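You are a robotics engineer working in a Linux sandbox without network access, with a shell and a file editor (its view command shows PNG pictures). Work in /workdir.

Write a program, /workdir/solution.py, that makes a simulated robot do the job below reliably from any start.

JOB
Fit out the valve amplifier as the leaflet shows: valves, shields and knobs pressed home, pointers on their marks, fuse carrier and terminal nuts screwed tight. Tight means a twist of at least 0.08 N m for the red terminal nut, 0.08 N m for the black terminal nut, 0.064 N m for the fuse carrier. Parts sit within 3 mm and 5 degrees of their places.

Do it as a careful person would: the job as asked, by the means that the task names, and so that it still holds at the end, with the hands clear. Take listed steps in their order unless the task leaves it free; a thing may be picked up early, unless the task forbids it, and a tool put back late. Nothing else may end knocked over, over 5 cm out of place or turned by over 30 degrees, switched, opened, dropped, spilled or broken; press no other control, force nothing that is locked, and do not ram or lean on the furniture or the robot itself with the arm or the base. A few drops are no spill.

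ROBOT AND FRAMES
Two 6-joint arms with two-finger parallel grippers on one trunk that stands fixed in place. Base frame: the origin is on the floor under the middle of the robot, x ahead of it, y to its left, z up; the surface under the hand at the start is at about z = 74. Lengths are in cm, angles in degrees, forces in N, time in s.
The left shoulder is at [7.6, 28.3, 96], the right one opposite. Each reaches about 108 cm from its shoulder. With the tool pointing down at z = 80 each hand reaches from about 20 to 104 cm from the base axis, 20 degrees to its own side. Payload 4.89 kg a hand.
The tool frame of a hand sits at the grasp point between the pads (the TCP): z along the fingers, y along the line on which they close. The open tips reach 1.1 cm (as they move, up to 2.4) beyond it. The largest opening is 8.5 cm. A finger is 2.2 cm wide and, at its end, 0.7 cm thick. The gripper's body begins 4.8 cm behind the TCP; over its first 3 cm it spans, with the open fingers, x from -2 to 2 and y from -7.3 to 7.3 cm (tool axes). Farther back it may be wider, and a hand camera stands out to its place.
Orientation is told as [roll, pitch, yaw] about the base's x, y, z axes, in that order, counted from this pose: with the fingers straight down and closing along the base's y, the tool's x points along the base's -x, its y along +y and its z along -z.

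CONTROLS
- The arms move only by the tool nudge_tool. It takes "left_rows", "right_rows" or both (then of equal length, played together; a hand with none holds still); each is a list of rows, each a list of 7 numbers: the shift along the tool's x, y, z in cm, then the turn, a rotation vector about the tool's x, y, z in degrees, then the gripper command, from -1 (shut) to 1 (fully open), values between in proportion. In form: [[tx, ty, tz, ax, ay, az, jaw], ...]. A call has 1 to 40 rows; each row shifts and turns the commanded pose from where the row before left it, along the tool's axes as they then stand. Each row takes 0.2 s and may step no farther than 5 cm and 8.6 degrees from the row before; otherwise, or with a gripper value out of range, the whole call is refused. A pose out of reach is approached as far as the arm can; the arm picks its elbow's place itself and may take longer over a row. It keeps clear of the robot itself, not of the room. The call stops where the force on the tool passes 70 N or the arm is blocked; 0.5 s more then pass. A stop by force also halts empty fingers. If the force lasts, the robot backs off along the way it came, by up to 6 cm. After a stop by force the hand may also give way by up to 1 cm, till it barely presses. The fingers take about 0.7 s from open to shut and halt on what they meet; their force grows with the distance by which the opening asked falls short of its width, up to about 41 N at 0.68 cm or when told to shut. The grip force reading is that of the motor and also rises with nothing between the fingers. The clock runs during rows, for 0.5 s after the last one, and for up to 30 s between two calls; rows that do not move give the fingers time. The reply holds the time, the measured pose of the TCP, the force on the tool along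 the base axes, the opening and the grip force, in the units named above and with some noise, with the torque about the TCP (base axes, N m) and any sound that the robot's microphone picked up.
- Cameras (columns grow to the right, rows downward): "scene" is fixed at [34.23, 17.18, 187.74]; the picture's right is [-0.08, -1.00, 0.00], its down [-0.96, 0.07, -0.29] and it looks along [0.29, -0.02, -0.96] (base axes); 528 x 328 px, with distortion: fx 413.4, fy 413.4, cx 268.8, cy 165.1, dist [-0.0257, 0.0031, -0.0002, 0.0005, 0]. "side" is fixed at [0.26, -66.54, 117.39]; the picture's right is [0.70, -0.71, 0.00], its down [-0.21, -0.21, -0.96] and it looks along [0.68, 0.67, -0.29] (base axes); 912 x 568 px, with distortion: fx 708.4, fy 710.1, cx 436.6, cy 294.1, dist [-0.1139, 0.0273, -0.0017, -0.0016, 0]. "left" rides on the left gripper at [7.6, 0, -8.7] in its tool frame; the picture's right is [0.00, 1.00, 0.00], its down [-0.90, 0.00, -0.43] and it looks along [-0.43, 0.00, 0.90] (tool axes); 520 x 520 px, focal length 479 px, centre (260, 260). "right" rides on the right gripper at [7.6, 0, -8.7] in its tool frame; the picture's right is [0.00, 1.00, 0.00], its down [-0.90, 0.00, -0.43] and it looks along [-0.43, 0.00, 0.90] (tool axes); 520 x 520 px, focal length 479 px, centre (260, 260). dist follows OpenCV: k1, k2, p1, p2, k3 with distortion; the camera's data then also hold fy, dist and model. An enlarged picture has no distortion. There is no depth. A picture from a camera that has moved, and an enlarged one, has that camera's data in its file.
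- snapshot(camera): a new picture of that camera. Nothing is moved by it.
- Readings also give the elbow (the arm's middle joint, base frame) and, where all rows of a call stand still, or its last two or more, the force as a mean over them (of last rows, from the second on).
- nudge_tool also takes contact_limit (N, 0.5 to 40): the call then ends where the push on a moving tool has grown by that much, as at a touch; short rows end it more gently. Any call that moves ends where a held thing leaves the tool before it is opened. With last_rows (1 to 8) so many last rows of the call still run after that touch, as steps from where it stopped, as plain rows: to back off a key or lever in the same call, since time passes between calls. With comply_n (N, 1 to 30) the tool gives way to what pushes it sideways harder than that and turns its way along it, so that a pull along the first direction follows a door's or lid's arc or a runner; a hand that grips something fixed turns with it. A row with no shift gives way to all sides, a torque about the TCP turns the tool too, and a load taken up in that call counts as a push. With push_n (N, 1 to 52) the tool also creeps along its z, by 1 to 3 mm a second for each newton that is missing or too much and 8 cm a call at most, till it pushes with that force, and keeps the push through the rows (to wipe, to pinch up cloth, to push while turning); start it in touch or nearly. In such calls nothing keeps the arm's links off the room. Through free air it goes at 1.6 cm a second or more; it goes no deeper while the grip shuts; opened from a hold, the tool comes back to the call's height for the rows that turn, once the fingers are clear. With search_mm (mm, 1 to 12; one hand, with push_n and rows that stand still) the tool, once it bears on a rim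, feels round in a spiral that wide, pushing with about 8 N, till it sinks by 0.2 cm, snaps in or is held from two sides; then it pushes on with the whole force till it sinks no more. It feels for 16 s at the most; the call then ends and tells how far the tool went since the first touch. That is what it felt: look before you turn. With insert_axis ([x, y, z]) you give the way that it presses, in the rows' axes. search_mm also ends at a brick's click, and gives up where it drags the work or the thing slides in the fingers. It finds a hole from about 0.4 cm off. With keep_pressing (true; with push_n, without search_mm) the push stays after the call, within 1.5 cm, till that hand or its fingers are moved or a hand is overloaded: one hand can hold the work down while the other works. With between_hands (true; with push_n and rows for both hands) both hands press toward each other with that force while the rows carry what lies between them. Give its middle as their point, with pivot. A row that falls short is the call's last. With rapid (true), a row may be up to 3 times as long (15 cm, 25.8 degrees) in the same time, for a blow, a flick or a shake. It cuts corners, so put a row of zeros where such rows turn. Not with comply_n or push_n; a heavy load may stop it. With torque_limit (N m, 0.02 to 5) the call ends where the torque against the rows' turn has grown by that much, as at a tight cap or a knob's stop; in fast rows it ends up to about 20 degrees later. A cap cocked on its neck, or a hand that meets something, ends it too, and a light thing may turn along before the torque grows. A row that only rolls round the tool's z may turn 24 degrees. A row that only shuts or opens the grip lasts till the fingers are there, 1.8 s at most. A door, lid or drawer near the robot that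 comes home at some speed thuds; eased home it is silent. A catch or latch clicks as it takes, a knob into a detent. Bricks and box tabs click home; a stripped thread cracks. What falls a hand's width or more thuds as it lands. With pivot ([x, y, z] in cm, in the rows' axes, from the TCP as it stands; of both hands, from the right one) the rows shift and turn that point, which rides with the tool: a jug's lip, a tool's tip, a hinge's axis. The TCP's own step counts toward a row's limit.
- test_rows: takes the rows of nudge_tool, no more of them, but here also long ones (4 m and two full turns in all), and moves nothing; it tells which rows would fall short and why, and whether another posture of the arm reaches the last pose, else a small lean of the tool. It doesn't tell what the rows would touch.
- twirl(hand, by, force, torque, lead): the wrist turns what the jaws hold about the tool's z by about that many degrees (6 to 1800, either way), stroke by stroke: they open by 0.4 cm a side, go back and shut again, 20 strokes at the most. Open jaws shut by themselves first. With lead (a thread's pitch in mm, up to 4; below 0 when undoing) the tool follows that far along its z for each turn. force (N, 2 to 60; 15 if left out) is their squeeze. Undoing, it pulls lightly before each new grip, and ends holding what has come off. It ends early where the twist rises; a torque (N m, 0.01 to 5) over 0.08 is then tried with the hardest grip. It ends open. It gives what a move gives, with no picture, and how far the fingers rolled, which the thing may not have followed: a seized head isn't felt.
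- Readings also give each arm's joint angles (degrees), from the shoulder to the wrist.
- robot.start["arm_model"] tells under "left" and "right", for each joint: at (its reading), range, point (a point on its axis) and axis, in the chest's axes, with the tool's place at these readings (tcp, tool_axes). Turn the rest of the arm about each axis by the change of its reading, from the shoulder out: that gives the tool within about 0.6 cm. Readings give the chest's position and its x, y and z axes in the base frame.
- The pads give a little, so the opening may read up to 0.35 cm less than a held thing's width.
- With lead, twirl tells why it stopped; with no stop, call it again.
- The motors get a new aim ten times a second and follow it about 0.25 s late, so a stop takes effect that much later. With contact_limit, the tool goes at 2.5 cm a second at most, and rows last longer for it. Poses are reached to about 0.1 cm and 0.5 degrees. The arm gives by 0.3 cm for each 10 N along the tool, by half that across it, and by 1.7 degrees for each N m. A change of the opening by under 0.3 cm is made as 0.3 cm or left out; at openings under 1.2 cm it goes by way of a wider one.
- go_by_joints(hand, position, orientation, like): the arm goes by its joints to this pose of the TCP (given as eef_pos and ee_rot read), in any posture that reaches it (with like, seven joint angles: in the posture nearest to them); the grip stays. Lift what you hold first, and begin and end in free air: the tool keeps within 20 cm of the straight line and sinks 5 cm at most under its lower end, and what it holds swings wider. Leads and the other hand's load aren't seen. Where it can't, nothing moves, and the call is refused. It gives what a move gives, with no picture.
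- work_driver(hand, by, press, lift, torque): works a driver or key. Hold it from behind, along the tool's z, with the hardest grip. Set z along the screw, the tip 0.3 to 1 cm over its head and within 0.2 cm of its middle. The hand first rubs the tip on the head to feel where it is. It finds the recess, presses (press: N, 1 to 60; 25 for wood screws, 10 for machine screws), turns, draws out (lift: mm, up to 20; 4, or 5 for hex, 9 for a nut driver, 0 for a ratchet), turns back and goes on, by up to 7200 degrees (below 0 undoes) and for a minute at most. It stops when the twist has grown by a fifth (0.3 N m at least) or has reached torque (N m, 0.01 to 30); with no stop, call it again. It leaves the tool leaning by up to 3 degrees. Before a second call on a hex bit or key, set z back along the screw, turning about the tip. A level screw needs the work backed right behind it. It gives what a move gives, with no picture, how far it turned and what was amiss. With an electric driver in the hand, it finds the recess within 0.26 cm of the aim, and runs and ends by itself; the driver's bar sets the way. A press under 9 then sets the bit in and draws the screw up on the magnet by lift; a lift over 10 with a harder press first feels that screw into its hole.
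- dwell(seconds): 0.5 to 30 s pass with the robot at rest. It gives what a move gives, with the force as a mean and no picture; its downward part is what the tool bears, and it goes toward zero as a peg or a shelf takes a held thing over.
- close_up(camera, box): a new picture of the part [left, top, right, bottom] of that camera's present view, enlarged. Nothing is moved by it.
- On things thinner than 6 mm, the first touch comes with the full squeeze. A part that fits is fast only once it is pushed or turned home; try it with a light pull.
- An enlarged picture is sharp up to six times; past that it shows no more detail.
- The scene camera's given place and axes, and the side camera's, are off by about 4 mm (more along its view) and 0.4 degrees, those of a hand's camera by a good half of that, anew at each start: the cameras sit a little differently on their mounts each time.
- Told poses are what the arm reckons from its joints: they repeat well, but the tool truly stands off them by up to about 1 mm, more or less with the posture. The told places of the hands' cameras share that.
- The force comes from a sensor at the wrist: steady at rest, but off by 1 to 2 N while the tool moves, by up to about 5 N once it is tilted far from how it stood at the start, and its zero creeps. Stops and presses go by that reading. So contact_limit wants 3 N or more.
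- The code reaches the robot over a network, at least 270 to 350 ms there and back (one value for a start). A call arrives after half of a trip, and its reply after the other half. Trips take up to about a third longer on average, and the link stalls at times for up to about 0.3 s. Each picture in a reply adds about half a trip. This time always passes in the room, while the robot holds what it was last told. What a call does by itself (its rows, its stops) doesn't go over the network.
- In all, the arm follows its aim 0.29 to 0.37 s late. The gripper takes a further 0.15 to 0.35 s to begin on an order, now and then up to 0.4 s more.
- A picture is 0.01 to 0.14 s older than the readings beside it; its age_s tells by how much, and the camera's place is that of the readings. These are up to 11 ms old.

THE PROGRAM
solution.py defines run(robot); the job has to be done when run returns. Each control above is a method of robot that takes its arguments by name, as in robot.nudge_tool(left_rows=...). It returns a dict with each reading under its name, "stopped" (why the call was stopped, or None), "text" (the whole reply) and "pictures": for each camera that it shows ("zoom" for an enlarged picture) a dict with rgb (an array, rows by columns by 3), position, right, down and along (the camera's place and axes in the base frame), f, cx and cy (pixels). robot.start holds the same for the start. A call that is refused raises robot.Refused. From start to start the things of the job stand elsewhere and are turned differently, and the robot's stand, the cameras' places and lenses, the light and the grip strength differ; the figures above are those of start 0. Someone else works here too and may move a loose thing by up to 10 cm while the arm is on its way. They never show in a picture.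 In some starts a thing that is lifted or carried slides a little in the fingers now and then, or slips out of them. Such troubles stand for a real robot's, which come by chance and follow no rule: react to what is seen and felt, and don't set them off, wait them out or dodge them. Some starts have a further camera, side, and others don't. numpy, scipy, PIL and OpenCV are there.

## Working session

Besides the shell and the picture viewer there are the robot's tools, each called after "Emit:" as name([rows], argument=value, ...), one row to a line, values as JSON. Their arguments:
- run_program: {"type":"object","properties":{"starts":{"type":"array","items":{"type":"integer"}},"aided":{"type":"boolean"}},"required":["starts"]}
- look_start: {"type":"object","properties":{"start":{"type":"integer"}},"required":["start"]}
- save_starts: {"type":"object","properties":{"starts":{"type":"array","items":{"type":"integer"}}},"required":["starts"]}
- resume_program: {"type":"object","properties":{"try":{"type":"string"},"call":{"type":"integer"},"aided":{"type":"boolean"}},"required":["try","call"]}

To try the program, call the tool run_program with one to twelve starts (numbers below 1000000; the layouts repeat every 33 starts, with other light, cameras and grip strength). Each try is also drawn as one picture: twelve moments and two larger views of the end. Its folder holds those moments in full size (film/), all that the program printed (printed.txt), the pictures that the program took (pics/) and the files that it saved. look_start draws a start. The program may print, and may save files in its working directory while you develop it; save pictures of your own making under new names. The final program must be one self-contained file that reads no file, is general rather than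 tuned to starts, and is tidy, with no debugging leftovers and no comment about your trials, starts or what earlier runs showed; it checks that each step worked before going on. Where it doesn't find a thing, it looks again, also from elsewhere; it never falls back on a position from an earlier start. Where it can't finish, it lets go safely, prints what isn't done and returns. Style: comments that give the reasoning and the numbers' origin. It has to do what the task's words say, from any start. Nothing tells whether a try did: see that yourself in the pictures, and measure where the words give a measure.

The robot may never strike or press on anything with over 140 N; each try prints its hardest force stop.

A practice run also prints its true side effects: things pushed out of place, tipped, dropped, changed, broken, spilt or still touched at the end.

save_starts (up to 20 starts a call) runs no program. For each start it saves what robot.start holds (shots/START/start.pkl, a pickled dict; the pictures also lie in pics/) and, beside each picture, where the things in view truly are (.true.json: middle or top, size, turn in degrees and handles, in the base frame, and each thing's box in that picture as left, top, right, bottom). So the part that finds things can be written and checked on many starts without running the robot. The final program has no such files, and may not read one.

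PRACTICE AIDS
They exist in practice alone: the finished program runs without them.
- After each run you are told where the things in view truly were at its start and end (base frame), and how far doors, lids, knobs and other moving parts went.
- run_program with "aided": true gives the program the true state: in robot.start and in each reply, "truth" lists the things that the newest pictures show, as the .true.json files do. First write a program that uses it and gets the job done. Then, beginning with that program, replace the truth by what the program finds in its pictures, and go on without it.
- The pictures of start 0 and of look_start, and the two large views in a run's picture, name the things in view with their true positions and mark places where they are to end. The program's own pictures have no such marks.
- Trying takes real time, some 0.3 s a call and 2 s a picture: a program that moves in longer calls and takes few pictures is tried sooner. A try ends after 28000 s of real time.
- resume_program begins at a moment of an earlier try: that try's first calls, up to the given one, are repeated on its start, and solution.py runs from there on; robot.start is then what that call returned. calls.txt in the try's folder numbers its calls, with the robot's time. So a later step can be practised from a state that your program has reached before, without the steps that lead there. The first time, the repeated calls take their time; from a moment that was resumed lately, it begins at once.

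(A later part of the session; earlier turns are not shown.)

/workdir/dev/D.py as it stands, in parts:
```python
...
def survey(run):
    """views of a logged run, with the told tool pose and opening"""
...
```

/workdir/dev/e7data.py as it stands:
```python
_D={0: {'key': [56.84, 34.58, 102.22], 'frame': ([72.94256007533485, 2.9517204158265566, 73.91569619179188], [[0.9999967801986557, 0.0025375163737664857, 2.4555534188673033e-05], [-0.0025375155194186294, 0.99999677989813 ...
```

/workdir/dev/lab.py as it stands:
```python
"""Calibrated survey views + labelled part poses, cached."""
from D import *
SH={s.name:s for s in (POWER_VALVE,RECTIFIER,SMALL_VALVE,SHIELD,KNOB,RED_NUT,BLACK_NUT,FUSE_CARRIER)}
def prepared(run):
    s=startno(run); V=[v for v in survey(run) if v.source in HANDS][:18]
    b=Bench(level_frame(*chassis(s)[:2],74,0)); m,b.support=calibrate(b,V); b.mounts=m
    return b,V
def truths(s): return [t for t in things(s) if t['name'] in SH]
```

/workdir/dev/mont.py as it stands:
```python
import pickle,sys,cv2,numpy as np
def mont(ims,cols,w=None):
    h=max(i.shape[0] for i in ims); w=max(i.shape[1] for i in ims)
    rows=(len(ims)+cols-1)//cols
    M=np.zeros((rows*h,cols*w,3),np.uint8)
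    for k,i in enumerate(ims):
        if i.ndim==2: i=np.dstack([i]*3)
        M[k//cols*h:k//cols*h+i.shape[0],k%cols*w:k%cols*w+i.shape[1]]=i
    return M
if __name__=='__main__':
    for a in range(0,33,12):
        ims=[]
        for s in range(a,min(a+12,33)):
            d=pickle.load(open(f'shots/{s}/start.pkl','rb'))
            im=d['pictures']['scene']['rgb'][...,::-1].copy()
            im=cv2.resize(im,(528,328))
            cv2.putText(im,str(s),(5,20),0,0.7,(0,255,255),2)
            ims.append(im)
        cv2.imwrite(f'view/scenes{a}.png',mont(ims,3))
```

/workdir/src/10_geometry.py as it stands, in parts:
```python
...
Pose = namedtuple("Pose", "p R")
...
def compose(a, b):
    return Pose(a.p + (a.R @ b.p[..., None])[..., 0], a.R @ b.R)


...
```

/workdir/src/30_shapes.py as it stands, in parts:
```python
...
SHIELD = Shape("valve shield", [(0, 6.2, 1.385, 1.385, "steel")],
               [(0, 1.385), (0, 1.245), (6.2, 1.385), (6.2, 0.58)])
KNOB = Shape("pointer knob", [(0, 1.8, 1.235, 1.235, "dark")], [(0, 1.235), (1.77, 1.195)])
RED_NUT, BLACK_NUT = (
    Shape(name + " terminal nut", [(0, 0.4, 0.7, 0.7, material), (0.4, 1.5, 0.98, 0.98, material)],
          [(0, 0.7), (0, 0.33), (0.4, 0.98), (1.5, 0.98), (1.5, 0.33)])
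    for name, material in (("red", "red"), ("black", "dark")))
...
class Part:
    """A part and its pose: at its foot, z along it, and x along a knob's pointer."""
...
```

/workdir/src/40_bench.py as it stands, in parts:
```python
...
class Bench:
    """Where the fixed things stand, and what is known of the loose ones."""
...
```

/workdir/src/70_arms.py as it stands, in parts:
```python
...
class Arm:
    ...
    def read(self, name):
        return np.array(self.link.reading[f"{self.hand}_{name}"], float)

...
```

```bash
cd /workdir; cat dev/e5.py | cut -c1-220 | head -90; head -c 5000 runs/007_start0/printed.txt; echo; cat dev/summ.py
```

```text
def unit(v): v=np.array(v,float); return v/np.linalg.norm(v)
def tilted(pins,alpha=45):
    # tool for a part whose pins point along 'pins' (horizontal); camera on the pins' side
    a=unit(pins); dn=unit(np.array([0,0,-1.])-a*(-a[2])); c,s=np.cos(np.radians(alpha)),np.sin(np.radians(alpha))
    z=c*a+s*dn; x=s*a-c*dn
    return np.c_[x,np.cross(z,x),z]
def run(robot):
    b=Bot(robot); h='left'; R=rpy2R([0,0,0]); b.jaw[h]=J(4)
    go(b,h,[79.8,-4.0,83.6],R)
    for i in range(3):
        b.last=robot.twirl(hand=h,by=1800,force=15,torque=0.12,lead=1.0); rep(b,h,'twirl'); zoom(b,h)
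        if 'twist' in b.last['text'] or b.last['stopped']: print(b.last['text']); break
    p,Rr=b.pose(h); go(b,h,p+[0,0,10],Rr,J(4))
    b.move(h,p+[0,0,10],rpy2R([0,0,-90]))
    # fuse carrier: head middle at (61.66,47.3,74.9), stem toward +x
    a=[np.cos(np.radians(3)),np.sin(np.radians(3)),0]; R=tilted(a)
    go(b,h,[60,47,95],R,J(3.2))
    head=np.array([61.66,47.3,74.9]); 
    p=head+[0,0,1.75]-unit(a)*0.9   # lowest pad corner under the head's middle
    go(b,h,p+[0,0,5],R); zoom(b,h); go(b,h,p,R); zoom(b,h); grip(b,h,-1); zoom(b,h)
    local=R.T@(head-p); print('local',local)
    go(b,h,p+[0,0,15],R); zoom(b,h)
    R=rpy2R([0,-45,0]); t=np.array([66.2,17.1,82.2+2.0+0.7])
    go(b,h,t-R@local+[0,0,6],R); go(b,h,t-R@local+[0,0,0.8],R); zoom(b,h,(140,180,380,420))
    steps(b,h,np.array([0,0,-0.25]),14,6); zoom(b,h,(140,180,380,420))
    grip(b,h,J(3.2)); zoom(b,h,(140,180,380,420))
    p,_=b.pose(h); go(b,h,p-R[:,2]*4,R); R=rpy2R([0,0,0]); go(b,h,[66.2,17.1,92],R); zoom(b,h)
go 378.0 [79.81, -3.98, 83.63] [0.4, -0.3, 0.0] F [-0.4, 0.3, -0.3] T [-0.05, -0.05, 0.0] w 4.03 0.1 None []
twirl 414.9 [79.85, -4.01, 83.52] [0.3, -0.2, 0.5] F [-0.5, 0.5, 0.2] T [-0.07, -0.08, 0.01] w 2.84 0.1 the twist at the wrist rose to the torque asked for ['fingers rolled: 352.0', 'strokes: 5', 'stopped: the twist at the wrist rose to the torque asked for']
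t: 414.9
left_eef_pos: [79.85, -4.01, 83.52]
left_ee_rot: [0.3, -0.2, 0.5]
left_ft_force: [-0.5, 0.5, 0.2]
left_mean force: [-0.41, 0.49, 0.09]
left_torque: [-0.07, -0.08, 0.01]
left_grip_width: 2.84
left_grasp_force: 0.1
left_joint angles: [23.2, 62.2, 0.0, 39.7, 101.9, 90.3, 23.6]
left_elbow: [40.3, 26.6, 115.8]
right_eef_pos: [55.05, -30.04, 100.07]
right_ee_rot: [-0.2, 0.1, -0.2]
right_ft_force: [-0.2, 0.1, -0.5]
right_mean force: [0.12, 0.01, -0.68]
right_torque: [-0.01, -0.03, 0.0]
right_grip_width: 4.54
right_grasp_force: 0.1
right_joint angles: [-1.6, 2.9, 0.0, 108.3, 111.1, 90.2, -1.4]
right_elbow: [8.19, -41.4, 138.41]
chest position: [-0.01, -0.02, 96.0]
chest axes: [[1.0, 0.0, 0.0], [0.0, 1.0, 0.0], [0.0, 0.0, 1.0]]
fingers rolled: 352.0
strokes: 5
stopped: the twist at the wrist rose to the torque asked for
go 419.3 [79.84, -4.01, 93.49] [0.3, -0.2, 0.5] F [-0.5, 0.0, -0.4] T [0.0, -0.08, 0.0] w 4.03 0.0 None []
go 428.5 [62.63, 39.99, 95.04] [5.4, 39.6, -161.4] F [0.1, 2.3, -2.2] T [-0.19, -0.19, -0.22] w 3.17 0.1 None []
go 432.1 [62.55, 40.16, 94.18] [5.1, 40.2, -161.6] F [-0.1, 2.5, -2.1] T [-0.22, -0.18, -0.24] w 3.17 0.0 None []
go 436.1 [62.47, 40.37, 92.77] [5.3, 40.6, -161.1] F [-0.5, 2.4, -2.4] T [-0.2, -0.26, -0.24] w 3.17 0.0 None []
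grip 438.5 [62.46, 40.38, 92.78] [5.3, 40.6, -161.1] F [-0.6, 2.2, -2.1] T [-0.19, -0.25, -0.22] w 0.0 33.6 None []
local [-0.6  -0.    1.87]
go 442.4 [62.46, 40.49, 92.7] [5.3, 40.6, -161.1] F [-0.6, 2.5, -1.9] T [-0.22, -0.23, -0.24] w 0.0 33.2 None []
go 450.4 [64.5, 17.07, 91.86] [0.1, -45.1, 0.1] F [-0.6, 3.1, -2.8] T [-0.3, -0.33, -0.33] w 0.0 33.1 None []
go 454.1 [64.51, 17.03, 86.52] [-0.7, -45.1, 0.6] F [-0.1, 3.1, -2.6] T [-0.29, -0.26, -0.33] w 0.0 33.1 None []
  step 456.3 [64.49, 17.04, 86.29] [-0.6, -45.1, 0.5] F [-0.1, 2.7, -3.0] T [-0.25, -0.29, -0.28] w 0.0 32.7 None []
  step 458.0 [64.49, 17.02, 85.99] [-0.6, -45.1, 0.5] F [-0.1, 3.3, -2.6] T [-0.31, -0.26, -0.34] w 0.0 33.7 None []
  step 459.7 [64.5, 17.03, 85.78] [-0.6, -45.1, 0.5] F [-0.3, 2.9, -2.7] T [-0.28, -0.29, -0.31] w 0.0 32.8 None []
  step 461.4 [64.49, 17.02, 85.51] [-0.6, -45.1, 0.6] F [-0.3, 3.1, -2.7] T [-0.29, -0.29, -0.32] w 0.0 33.0 None []
  step 463.2 [64.5, 17.02, 85.31] [-0.6, -45.1, 0.5] F [-0.4, 3.2, -2.9] T [-0.3, -0.31, -0.32] w 0.0 32.7 None []
  step 464.9 [64.5, 17.02, 85.0] [-0.6, -45.1, 0.6] F [-0.3, 3.1, -2.8] T [-0.3, -0.3, -0.32] w 0.0 33.3 None []
  step 466.6 [64.5, 17.02, 84.78] [-0.6, -45.1, 0.5] F [-0.2, 2.8, -2.5] T [-0.27, -0.27, -0.3] w 0.0 33.2 None []
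  step 468.3 [64.47, 17.02, 84.61] [-0.6, -45.2, 0.6] F [-0.8, 3.0, 0.6] T [-0.24, -0.27, -0.27] w 0.0 33.2 None []
  step 470.0 [64.46, 17.02, 84.6] [-0.7, -45.5, 0.6] F [-1.2, 3.6, 5.4] T [-0.24, -0.35, -0.3] w 0.0 33.5 None []
  step 471.7 [64.45, 17.02, 84.6] [-0.7, -45.7, 0.6] F [-1.3, 3.9, 9.8] T [-0.22, -0.32, -0.28] w 0.0 33.3 None []
grip 474.8 [64.44, 17.01, 84.61] [-0.6, -45.8, 0.6] F [-0.5, 3.2, -2.4] T [-0.29, -0.29, -0.34] w 3.2 0.1 None []
go 478.8 [61.52, 16.98, 87.44] [0.2, -45.2, -0.4] F [-0.2, 3.2, -3.0] T [-0.29, -0.31, -0.36] w 3.2 0.1 None []
go 483.4 [66.2, 17.13, 92.02] [-0.2, 0.0, -0.1] F [-0.6, 0.5, -0.4] T [-0.06, -0.1, 0.0] w 3.2 0.1 None []

import json,glob,pickle
for s in range(33):
    d=pickle.load(open(f'shots/{s}/start.pkl','rb'))
    seen={}
    for f in glob.glob(f'shots/{s}/pics/*.true.json'):
        for t in json.load(open(f))['things']:
            seen[(t['name'],tuple(t['centre']))]=t
    print('---',s,list(d['pictures']),d['left_eef_pos'],d['right_eef_pos'], d['pictures']['scene']['rgb'].shape, d['pictures']['left']['rgb'].shape, d['pictures']['left']['f'])
    print('   ', '; '.join(f"{t['name'].replace(' valve','').replace('pointer ','').replace(' terminal','').replace('valve ','')} {t['centre']} t{t.get('tilt')}" for t in seen.values()))
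```

```bash
cd /workdir; cat dev/e4.py | cut -c1-200 | head -70; head -c 6000 runs/006_start0/printed.txt
```

```text
np.set_printoptions(precision=2,suppress=True,linewidth=200)
def J(w): return float(np.clip(2*w/8.5-1,-1,1))
def rep(b,h,tag=''):
    r=b.last
    extra=[l for l in r['text'].split('\n') if not l.startswith(('left','right','chest','t:'))]
    print(tag,r['t'],r[h+'_eef_pos'],r[h+'_ee_rot'],'F',r[h+'_ft_force'],'T',r[h+'_torque'],'w',r[h+'_grip_width'],r[h+'_grasp_force'],r['stopped'],extra)
def nud(b,h,rows,tag='',**kw):
    b.last=b.r.nudge_tool(**{h+'_rows':[[float(x) for x in r] for r in rows]},**kw); rep(b,h,tag); return b.last
def go(b,h,p,R=None,jaw=None,step=4,**kw):
    b.move(h,p,R,jaw,step=step,**kw)
    if not kw:
        b.last=b.r.dwell(seconds=0.5)
        p0,R0_=b.pose(h)
        if np.linalg.norm(p0-p)>0.03: b.move(h,p,R)
    rep(b,h,'go')
def grip(b,h,j):
    b.jaw[h]=j; nud(b,h,[[0]*6+[j]]*3,'grip')
def steps(b,h,d,n,fmax):
    for i in range(n):
        R=b.pose(h)[1]
        r=nud(b,h,[[*(R.T@d),0,0,0,b.jaw[h]]]+[[0]*6+[b.jaw[h]]]*3,'  step')
        if abs(r[h+'_ft_force'][2])>fmax: break
def zoom(b,h,box=(160,200,360,400)): b.r.close_up(camera=h,box=list(box))
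def run(robot):
    b=Bot(robot)
    h='right'
    # knob: pointer at yaw 32
    R=rpy2R([0,0,32]); go(b,h,[56.3,-11.6,82],R,J(4)); zoom(b,h)
    go(b,h,[56.3,-11.6,77.6],R); zoom(b,h); grip(b,h,-1); zoom(b,h)
    go(b,h,[56.3,-11.6,88],R); R=rpy2R([0,0,0])
    go(b,h,[66.2,-4.7,88],R); zoom(b,h); go(b,h,[66.2,-4.7,85],R); zoom(b,h)
    steps(b,h,np.array([0,0,-0.2]),22,45); zoom(b,h)
    nud(b,h,[[0]*6+[-1]]*3,'still')
    grip(b,h,J(4)); go(b,h,[66.2,-4.7,88],R); zoom(b,h)
    # small valve
    go(b,h,[69,-22,90],R); go(b,h,[69,-22,81.6],R); zoom(b,h); grip(b,h,-1); zoom(b,h)
    go(b,h,[69,-22,91],R); go(b,h,[66.2,6.3,91],R);go(b,h,[66.2,6.3,86.8],R); zoom(b,h)
    steps(b,h,np.array([0,0,-0.2]),18,45); zoom(b,h)
    grip(b,h,J(4)); go(b,h,[66.2,6.3,92],R); zoom(b,h)
    # power valve
    go(b,h,[79,-22,95],R,J(4.5)); go(b,h,[79,-22,84],R); zoom(b,h); grip(b,h,-1); zoom(b,h)
    go(b,h,[79,-22,95],R); go(b,h,[72.2,-8.9,95],R);go(b,h,[72.2,-8.9,90.6],R); zoom(b,h,(160,100,360,300))
    steps(b,h,np.array([0,0,-0.2]),22,45); zoom(b,h,(160,100,360,300))
    grip(b,h,J(4.5)); go(b,h,[72.2,-8.9,96],R); zoom(b,h)
    go(b,h,[55,-30,100],R)
    h='left'
    go(b,h,[50.6,27.6,82],R,J(4));go(b,h,[50.6,27.6,76.7],R); grip(b,h,-1); zoom(b,h)
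    go(b,h,[50.6,27.6,95],R); go(b,h,[79.7,-4.1,95],R); go(b,h,[79.7,-4.1,85.2],R); zoom(b,h)
    steps(b,h,np.array([0,0,-0.15]),15,6); zoom(b,h)
    for i in range(2):
        b.last=robot.twirl(hand=h,by=1800,force=15,torque=0.12,lead=1.0); rep(b,h,'twirl'); zoom(b,h)
    go(b,h,[79.7,-4.1,92],R,J(4)); robot.snapshot(camera=h)
go 5.0 [56.36, -11.6, 81.99] [0.5, 0.0, 31.9] F [0.4, -0.2, -0.3] T [0.04, 0.06, 0.0] w 4.0 0.1 None []
go 8.1 [56.29, -11.61, 77.6] [0.0, 0.3, 32.4] F [0.4, 0.2, 0.0] T [-0.02, 0.06, 0.0] w 4.0 0.0 None []
grip 10.5 [56.28, -11.6, 77.61] [-0.3, -0.1, 32.4] F [-0.2, -0.2, 0.2] T [0.03, -0.03, 0.0] w 2.48 40.8 None []
go 14.9 [56.29, -11.61, 87.97] [0.0, 0.3, 31.9] F [0.1, -0.4, -0.8] T [0.06, 0.03, -0.02] w 2.48 40.6 None []
go 19.1 [66.26, -4.68, 88.03] [0.1, 0.1, 0.1] F [-0.5, -0.5, -0.5] T [0.06, -0.06, -0.01] w 2.48 40.5 None []
go 21.9 [66.19, -4.68, 85.01] [0.1, 0.1, 0.1] F [0.6, -0.1, -0.7] T [0.02, 0.08, 0.0] w 2.48 40.9 None []
  step 24.1 [66.19, -4.68, 84.81] [0.1, 0.1, 0.1] F [-0.4, -0.7, -0.2] T [0.1, -0.05, 0.01] w 2.48 40.6 None []
  step 25.9 [66.21, -4.68, 84.59] [0.1, 0.1, 0.1] F [0.2, -0.6, -0.6] T [0.09, 0.02, 0.01] w 2.48 40.4 None []
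  step 27.6 [66.21, -4.67, 84.41] [0.1, 0.1, 0.1] F [0.0, -0.5, -0.1] T [0.08, 0.01, 0.01] w 2.48 41.1 None []
  step 29.3 [66.21, -4.68, 84.24] [0.1, 0.0, 0.1] F [1.1, -0.8, 1.9] T [0.07, 0.06, 0.03] w 2.48 41.0 None []
  step 31.0 [66.24, -4.69, 84.21] [0.1, 0.0, 0.1] F [1.0, -0.9, 4.5] T [0.03, 0.05, 0.02] w 2.48 40.7 None []
  step 32.7 [66.29, -4.72, 84.16] [0.1, -0.1, 0.1] F [0.7, -1.6, 7.5] T [0.02, 0.03, 0.01] w 2.48 41.6 None []
  step 34.5 [66.29, -4.73, 84.15] [0.1, -0.2, 0.1] F [1.5, -1.7, 10.2] T [0.02, 0.04, 0.01] w 2.48 40.9 None []
  step 36.2 [66.3, -4.75, 84.12] [0.0, -0.3, 0.0] F [1.1, -1.9, 14.1] T [-0.1, 0.05, 0.01] w 2.48 40.6 None []
  step 37.9 [66.3, -4.76, 83.25] [0.0, 0.0, 0.0] F [3.0, -1.5, 1.0] T [-0.17, 0.04, 0.0] w 2.48 40.9 None []
  step 39.6 [66.31, -4.74, 83.24] [0.0, 0.0, 0.0] F [2.4, -2.1, 3.9] T [-0.16, 0.09, 0.01] w 2.48 41.0 None []
  step 41.3 [66.31, -4.74, 83.22] [0.0, 0.0, 0.0] F [0.7, -3.1, 7.9] T [-0.18, 0.07, 0.0] w 2.48 41.1 None []
  step 43.0 [66.32, -4.73, 83.21] [0.0, -0.1, 0.0] F [0.2, -3.3, 12.4] T [-0.21, 0.14, 0.0] w 2.48 40.5 None []
  step 44.8 [66.34, -4.75, 83.19] [0.1, -0.2, 0.1] F [-0.9, -1.6, 15.8] T [-0.19, 0.09, 0.0] w 2.48 40.5 None []
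  step 46.5 [66.33, -4.78, 83.09] [0.0, -0.2, 0.0] F [0.8, -3.9, 18.9] T [-0.24, 0.07, 0.02] w 2.48 40.8 None ['heard: snap']
  step 48.3 [66.33, -4.77, 83.09] [0.0, -0.4, 0.0] F [-0.1, -4.5, 22.6] T [-0.24, 0.08, -0.01] w 2.48 41.2 None []
  step 50.0 [66.32, -4.77, 83.09] [-0.1, -0.4, 0.0] F [-1.5, -4.9, 27.0] T [-0.28, 0.05, -0.02] w 2.48 40.8 None []
  step 51.7 [66.35, -4.78, 82.99] [0.0, -0.4, 0.0] F [-1.5, -5.2, 28.6] T [-0.26, 0.1, 0.01] w 2.48 40.2 None []
  step 53.5 [66.35, -4.77, 82.76] [0.0, -0.4, 0.0] F [-1.4, -5.9, 28.9] T [-0.2, 0.1, 0.02] w 2.48 40.3 None []
  step 55.2 [66.36, -4.77, 82.58] [0.0, -0.4, 0.0] F [-1.8, -5.9, 29.4] T [-0.21, 0.1, 0.01] w 2.48 41.3 None []
  step 56.9 [66.39, -4.76, 82.31] [0.0, -0.3, 0.0] F [-0.2, -2.4, 26.2] T [-0.39, 0.14, 0.05] w 2.48 40.6 None []
  step 58.6 [66.39, -4.76, 82.31] [0.0, -0.2, 0.1] F [-2.3, -2.1, 29.2] T [-0.41, 0.03, 0.06] w 2.48 41.0 None []
  step 60.4 [66.4, -4.75, 82.3] [0.0, -0.1, 0.1] F [-3.4, -3.2, 34.9] T [-0.25, 0.23, 0.03] w 2.48 40.8 None []
still 62.4 [66.4, -4.75, 82.3] [0.1, -0.1, 0.1] F [-2.1, -4.1, 33.7] T [-0.84, 0.31, 0.14] w 2.48 40.8 None []
grip 65.2 [66.44, -4.74, 82.31] [0.1, 0.1, 0.1] F [0.4, 0.3, 0.1] T [-0.05, 0.06, 0.0] w 4.07 0.0 None []
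go 69.0 [66.25, -4.75, 87.97] [0.1, 0.1, 0.1] F [-0.2, 0.1, -0.9] T [-0.01, -0.02, -0.02] w 4.07 0.0 None []
go 73.7 [68.99, -21.99, 90.01] [0.2, 0.1, 0.1] F [0.5, -0.1, -0.7] T [0.02, 0.08, 0.01] w 4.07 0.0 None []
go 77.9 [69.01, -22.03, 81.6] [-0.2, 0.1, 0.2] F [0.5, 0.2, -0.5] T [-0.02, 0.06, 0.0] w 4.07 0.1 None []
grip 80.5 [69.01, -22.03, 81.6] [0.3, 0.1, 0.2] F [0.6, 0.4, 0.1] T [-0.05, 0.09, 0.0] w 2.09 40.6 None []
go 84.9 [68.96, -21.94, 91.0] [-0.2, -0.5, -0.3] F [0.2, 0.4, -0.8] T [-0.06, 0.04, -0.01] w 2.09 41.1 None []
go 89.8 [66.22, 6.28, 91.01] [-0.2, 0.1, 0.1] F [0.0, -0.3, -0.7] T [0.05, -0.01, -0.01] w 2.09 40.6 None []
go 93.5 [66.15, 6.32, 86.82] [0.4, 0.1, -0.4] F [0.5, 0.3, -0.4] T [-0.03, 0.07, 0.0] w 2.09 40.7 None []
  step 95.7 [66.15, 6.31, 86.6] [0.3, 0.1, -0.4] F [0.3, -0.3, -1.0] T [0.05, 0.06, 0.01] w 2.09 40.7 None []
  step 97.4 [66.13, 6.31, 86.4] [0.3, 0.1, -0.4] F [0.1, -0.2, -0.8] T [0.04, 0.02, 0.02] w 2.09 40.8 None []
  step 99.1 [66.17, 6.35, 86.27] [0.5, 0.0, -0.4] F [1.7, 1.5, 3.0] T [0.17, 0.01, -0.01] w 2.09 40.3 None []
  step 100.8 [66.19, 6.38, 86.09] [0.4, 0.0, -0.4] F [0.8, 1.5, 3.2] T [0.07, 0.03, 0.0] w 2.09 40.9 None []
  step 102.5 [66.19, 6.37, 86.04] [0.6, 0.0, -0.4] F [-0.2, 2.5, 5.7] T [0.14, 0.01, 0.01] w 2.09 41.1 None []
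  step 104.3 [66.19, 6.36, 86.01] [0.6, 0.0, -0.4] F [-0.7, 2.1, 9.3] T [0.15, 0.06, 0.0] w 2.09 40.6 None []
  step 106.0 [66.17, 6.37, 85.87] [0.6, 0.0, -0.4] F [-0.7, 2.5, 9.8] T [0.09, 0.1, 0.01] w 2.09 41.1 None []
  step 107.7 [66.17, 6.34, 85.8] [0.6, 0.0, -0.4] F [-1.1, 1.8, 13.3] T [0.1, 0.17, 0.01] w 2.09 40.9 None []
  step 109.5 [66.19, 6.37, 85.49] [0.6, 0.0, -0.4] F [0.0, 2.6, 9.6] T [0.13, 0.05, 0.01] w 2.09 41.2 None ['heard: snap']
  step 111.2 [66.2, 6.38, 85.49] [0.6, 0.1, -0.4] F [-1.3, 1.9, 13.9] T [0.06, 0.15, 0.02] w 2.09 40.8 None []
  step 112.9 [66.2, 6.38, 85.49] [0.5, 0.1, -0.4] F [-2.2, 1.1, 17.5] T [0.05, 0.2, 0.0] w 2.09 40.2 None []
  step 114.7 [66.21, 6.39, 85.48] [0.4, 0.1, -0.4] F [-3.0, 0.7, 21.8] T [-0.05, 0.24, 0.01] w 2.09 40.9 None []
  step 116.4 [66.22, 6.41, 85.48] [0.4, 0.0, -0.4] F [-3.6, 0.3, 25.1] T [-0.07, 0.22, 0.01] w 2.09 41.3 None []
  step 118.1 [66.21, 6.42, 85.47] [0.4, -0.2, -0.4] F [-2.0, 0.0, 28.4] T [-0.11, 0.15, 0.03] w 2.09 41.2 None []
  step 119.8 [66.21, 6.42, 85.46] [0.4, -0.3, -0.4] F [-2.8, -0.8, 32.7] T [-0.1, 0.17, 0.02] w 2.09 40.7 None []
  step 121.5 [66.21, 6.42, 85.46] [0.5, -0.4, -0.4] F [-3.6, -1.4, 36.6] T [-0.12, 0.19, 0.01] w 2.09 41.0 None []
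  step 123.3 [66.24, 6.43, 85.25] [0.5, -0.5, -0.4] F [-2.9, -1.5, 36.6] T [-0.08, 0.17, 0.02] w 2.09 40.8 None [
```

```bash
cd /workdir; cat > dev/q1.py <<'E'
from lab import *
from mont import mont
exec(open('dev/e7data.py').read())
def closeviews(s):
    d=_D[s]; P=lambda a: Pose(np.array(a[0]),np.array(a[1]))
    b=Bench(P(d['frame'])); b.leaflet=P(d['leaflet']); b.parts=[Part(SH[n],P((p,R))) for n,p,R in d['parts']]
    out={}
    for v in survey(f'runs/009_start{s}'):
        v.camera=compose(v.told,P(d['mounts'][v.source])); out.setdefault(v.note['part'],[]).append(v)
    return b,out
if __name__=='__main__':
    ims=[]
    for s in (0,5,7,4):
        b,C=closeviews(s)
        for i,V in C.items():
            if b.parts[i].shape in (SHIELD,KNOB) or (s==4 and b.parts[i].shape==BLACK_NUT):
                if s in(7,) : continue
                row=[cv2.resize((255*(v.rgb[...,::-1]/255.)**(1/1.5)).astype(np.uint8),(160,160),interpolation=cv2.INTER_AREA) for v in V]
                ims+=row+[np.zeros((160,160,3),np.uint8)]*(6-len(row)); print(s,i,b.parts[i].shape.name)
    cv2.imwrite('view/a.png',mont(ims,12))
E
python dev/q1.py
```

```text
0 6 valve shield
0 8 valve shield
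0 9 pointer knob
5 6 valve shield
5 8 valve shield
5 9 pointer knob
5 10 pointer knob
4 6 valve shield
4 13 black terminal nut
4 8 valve shield
```

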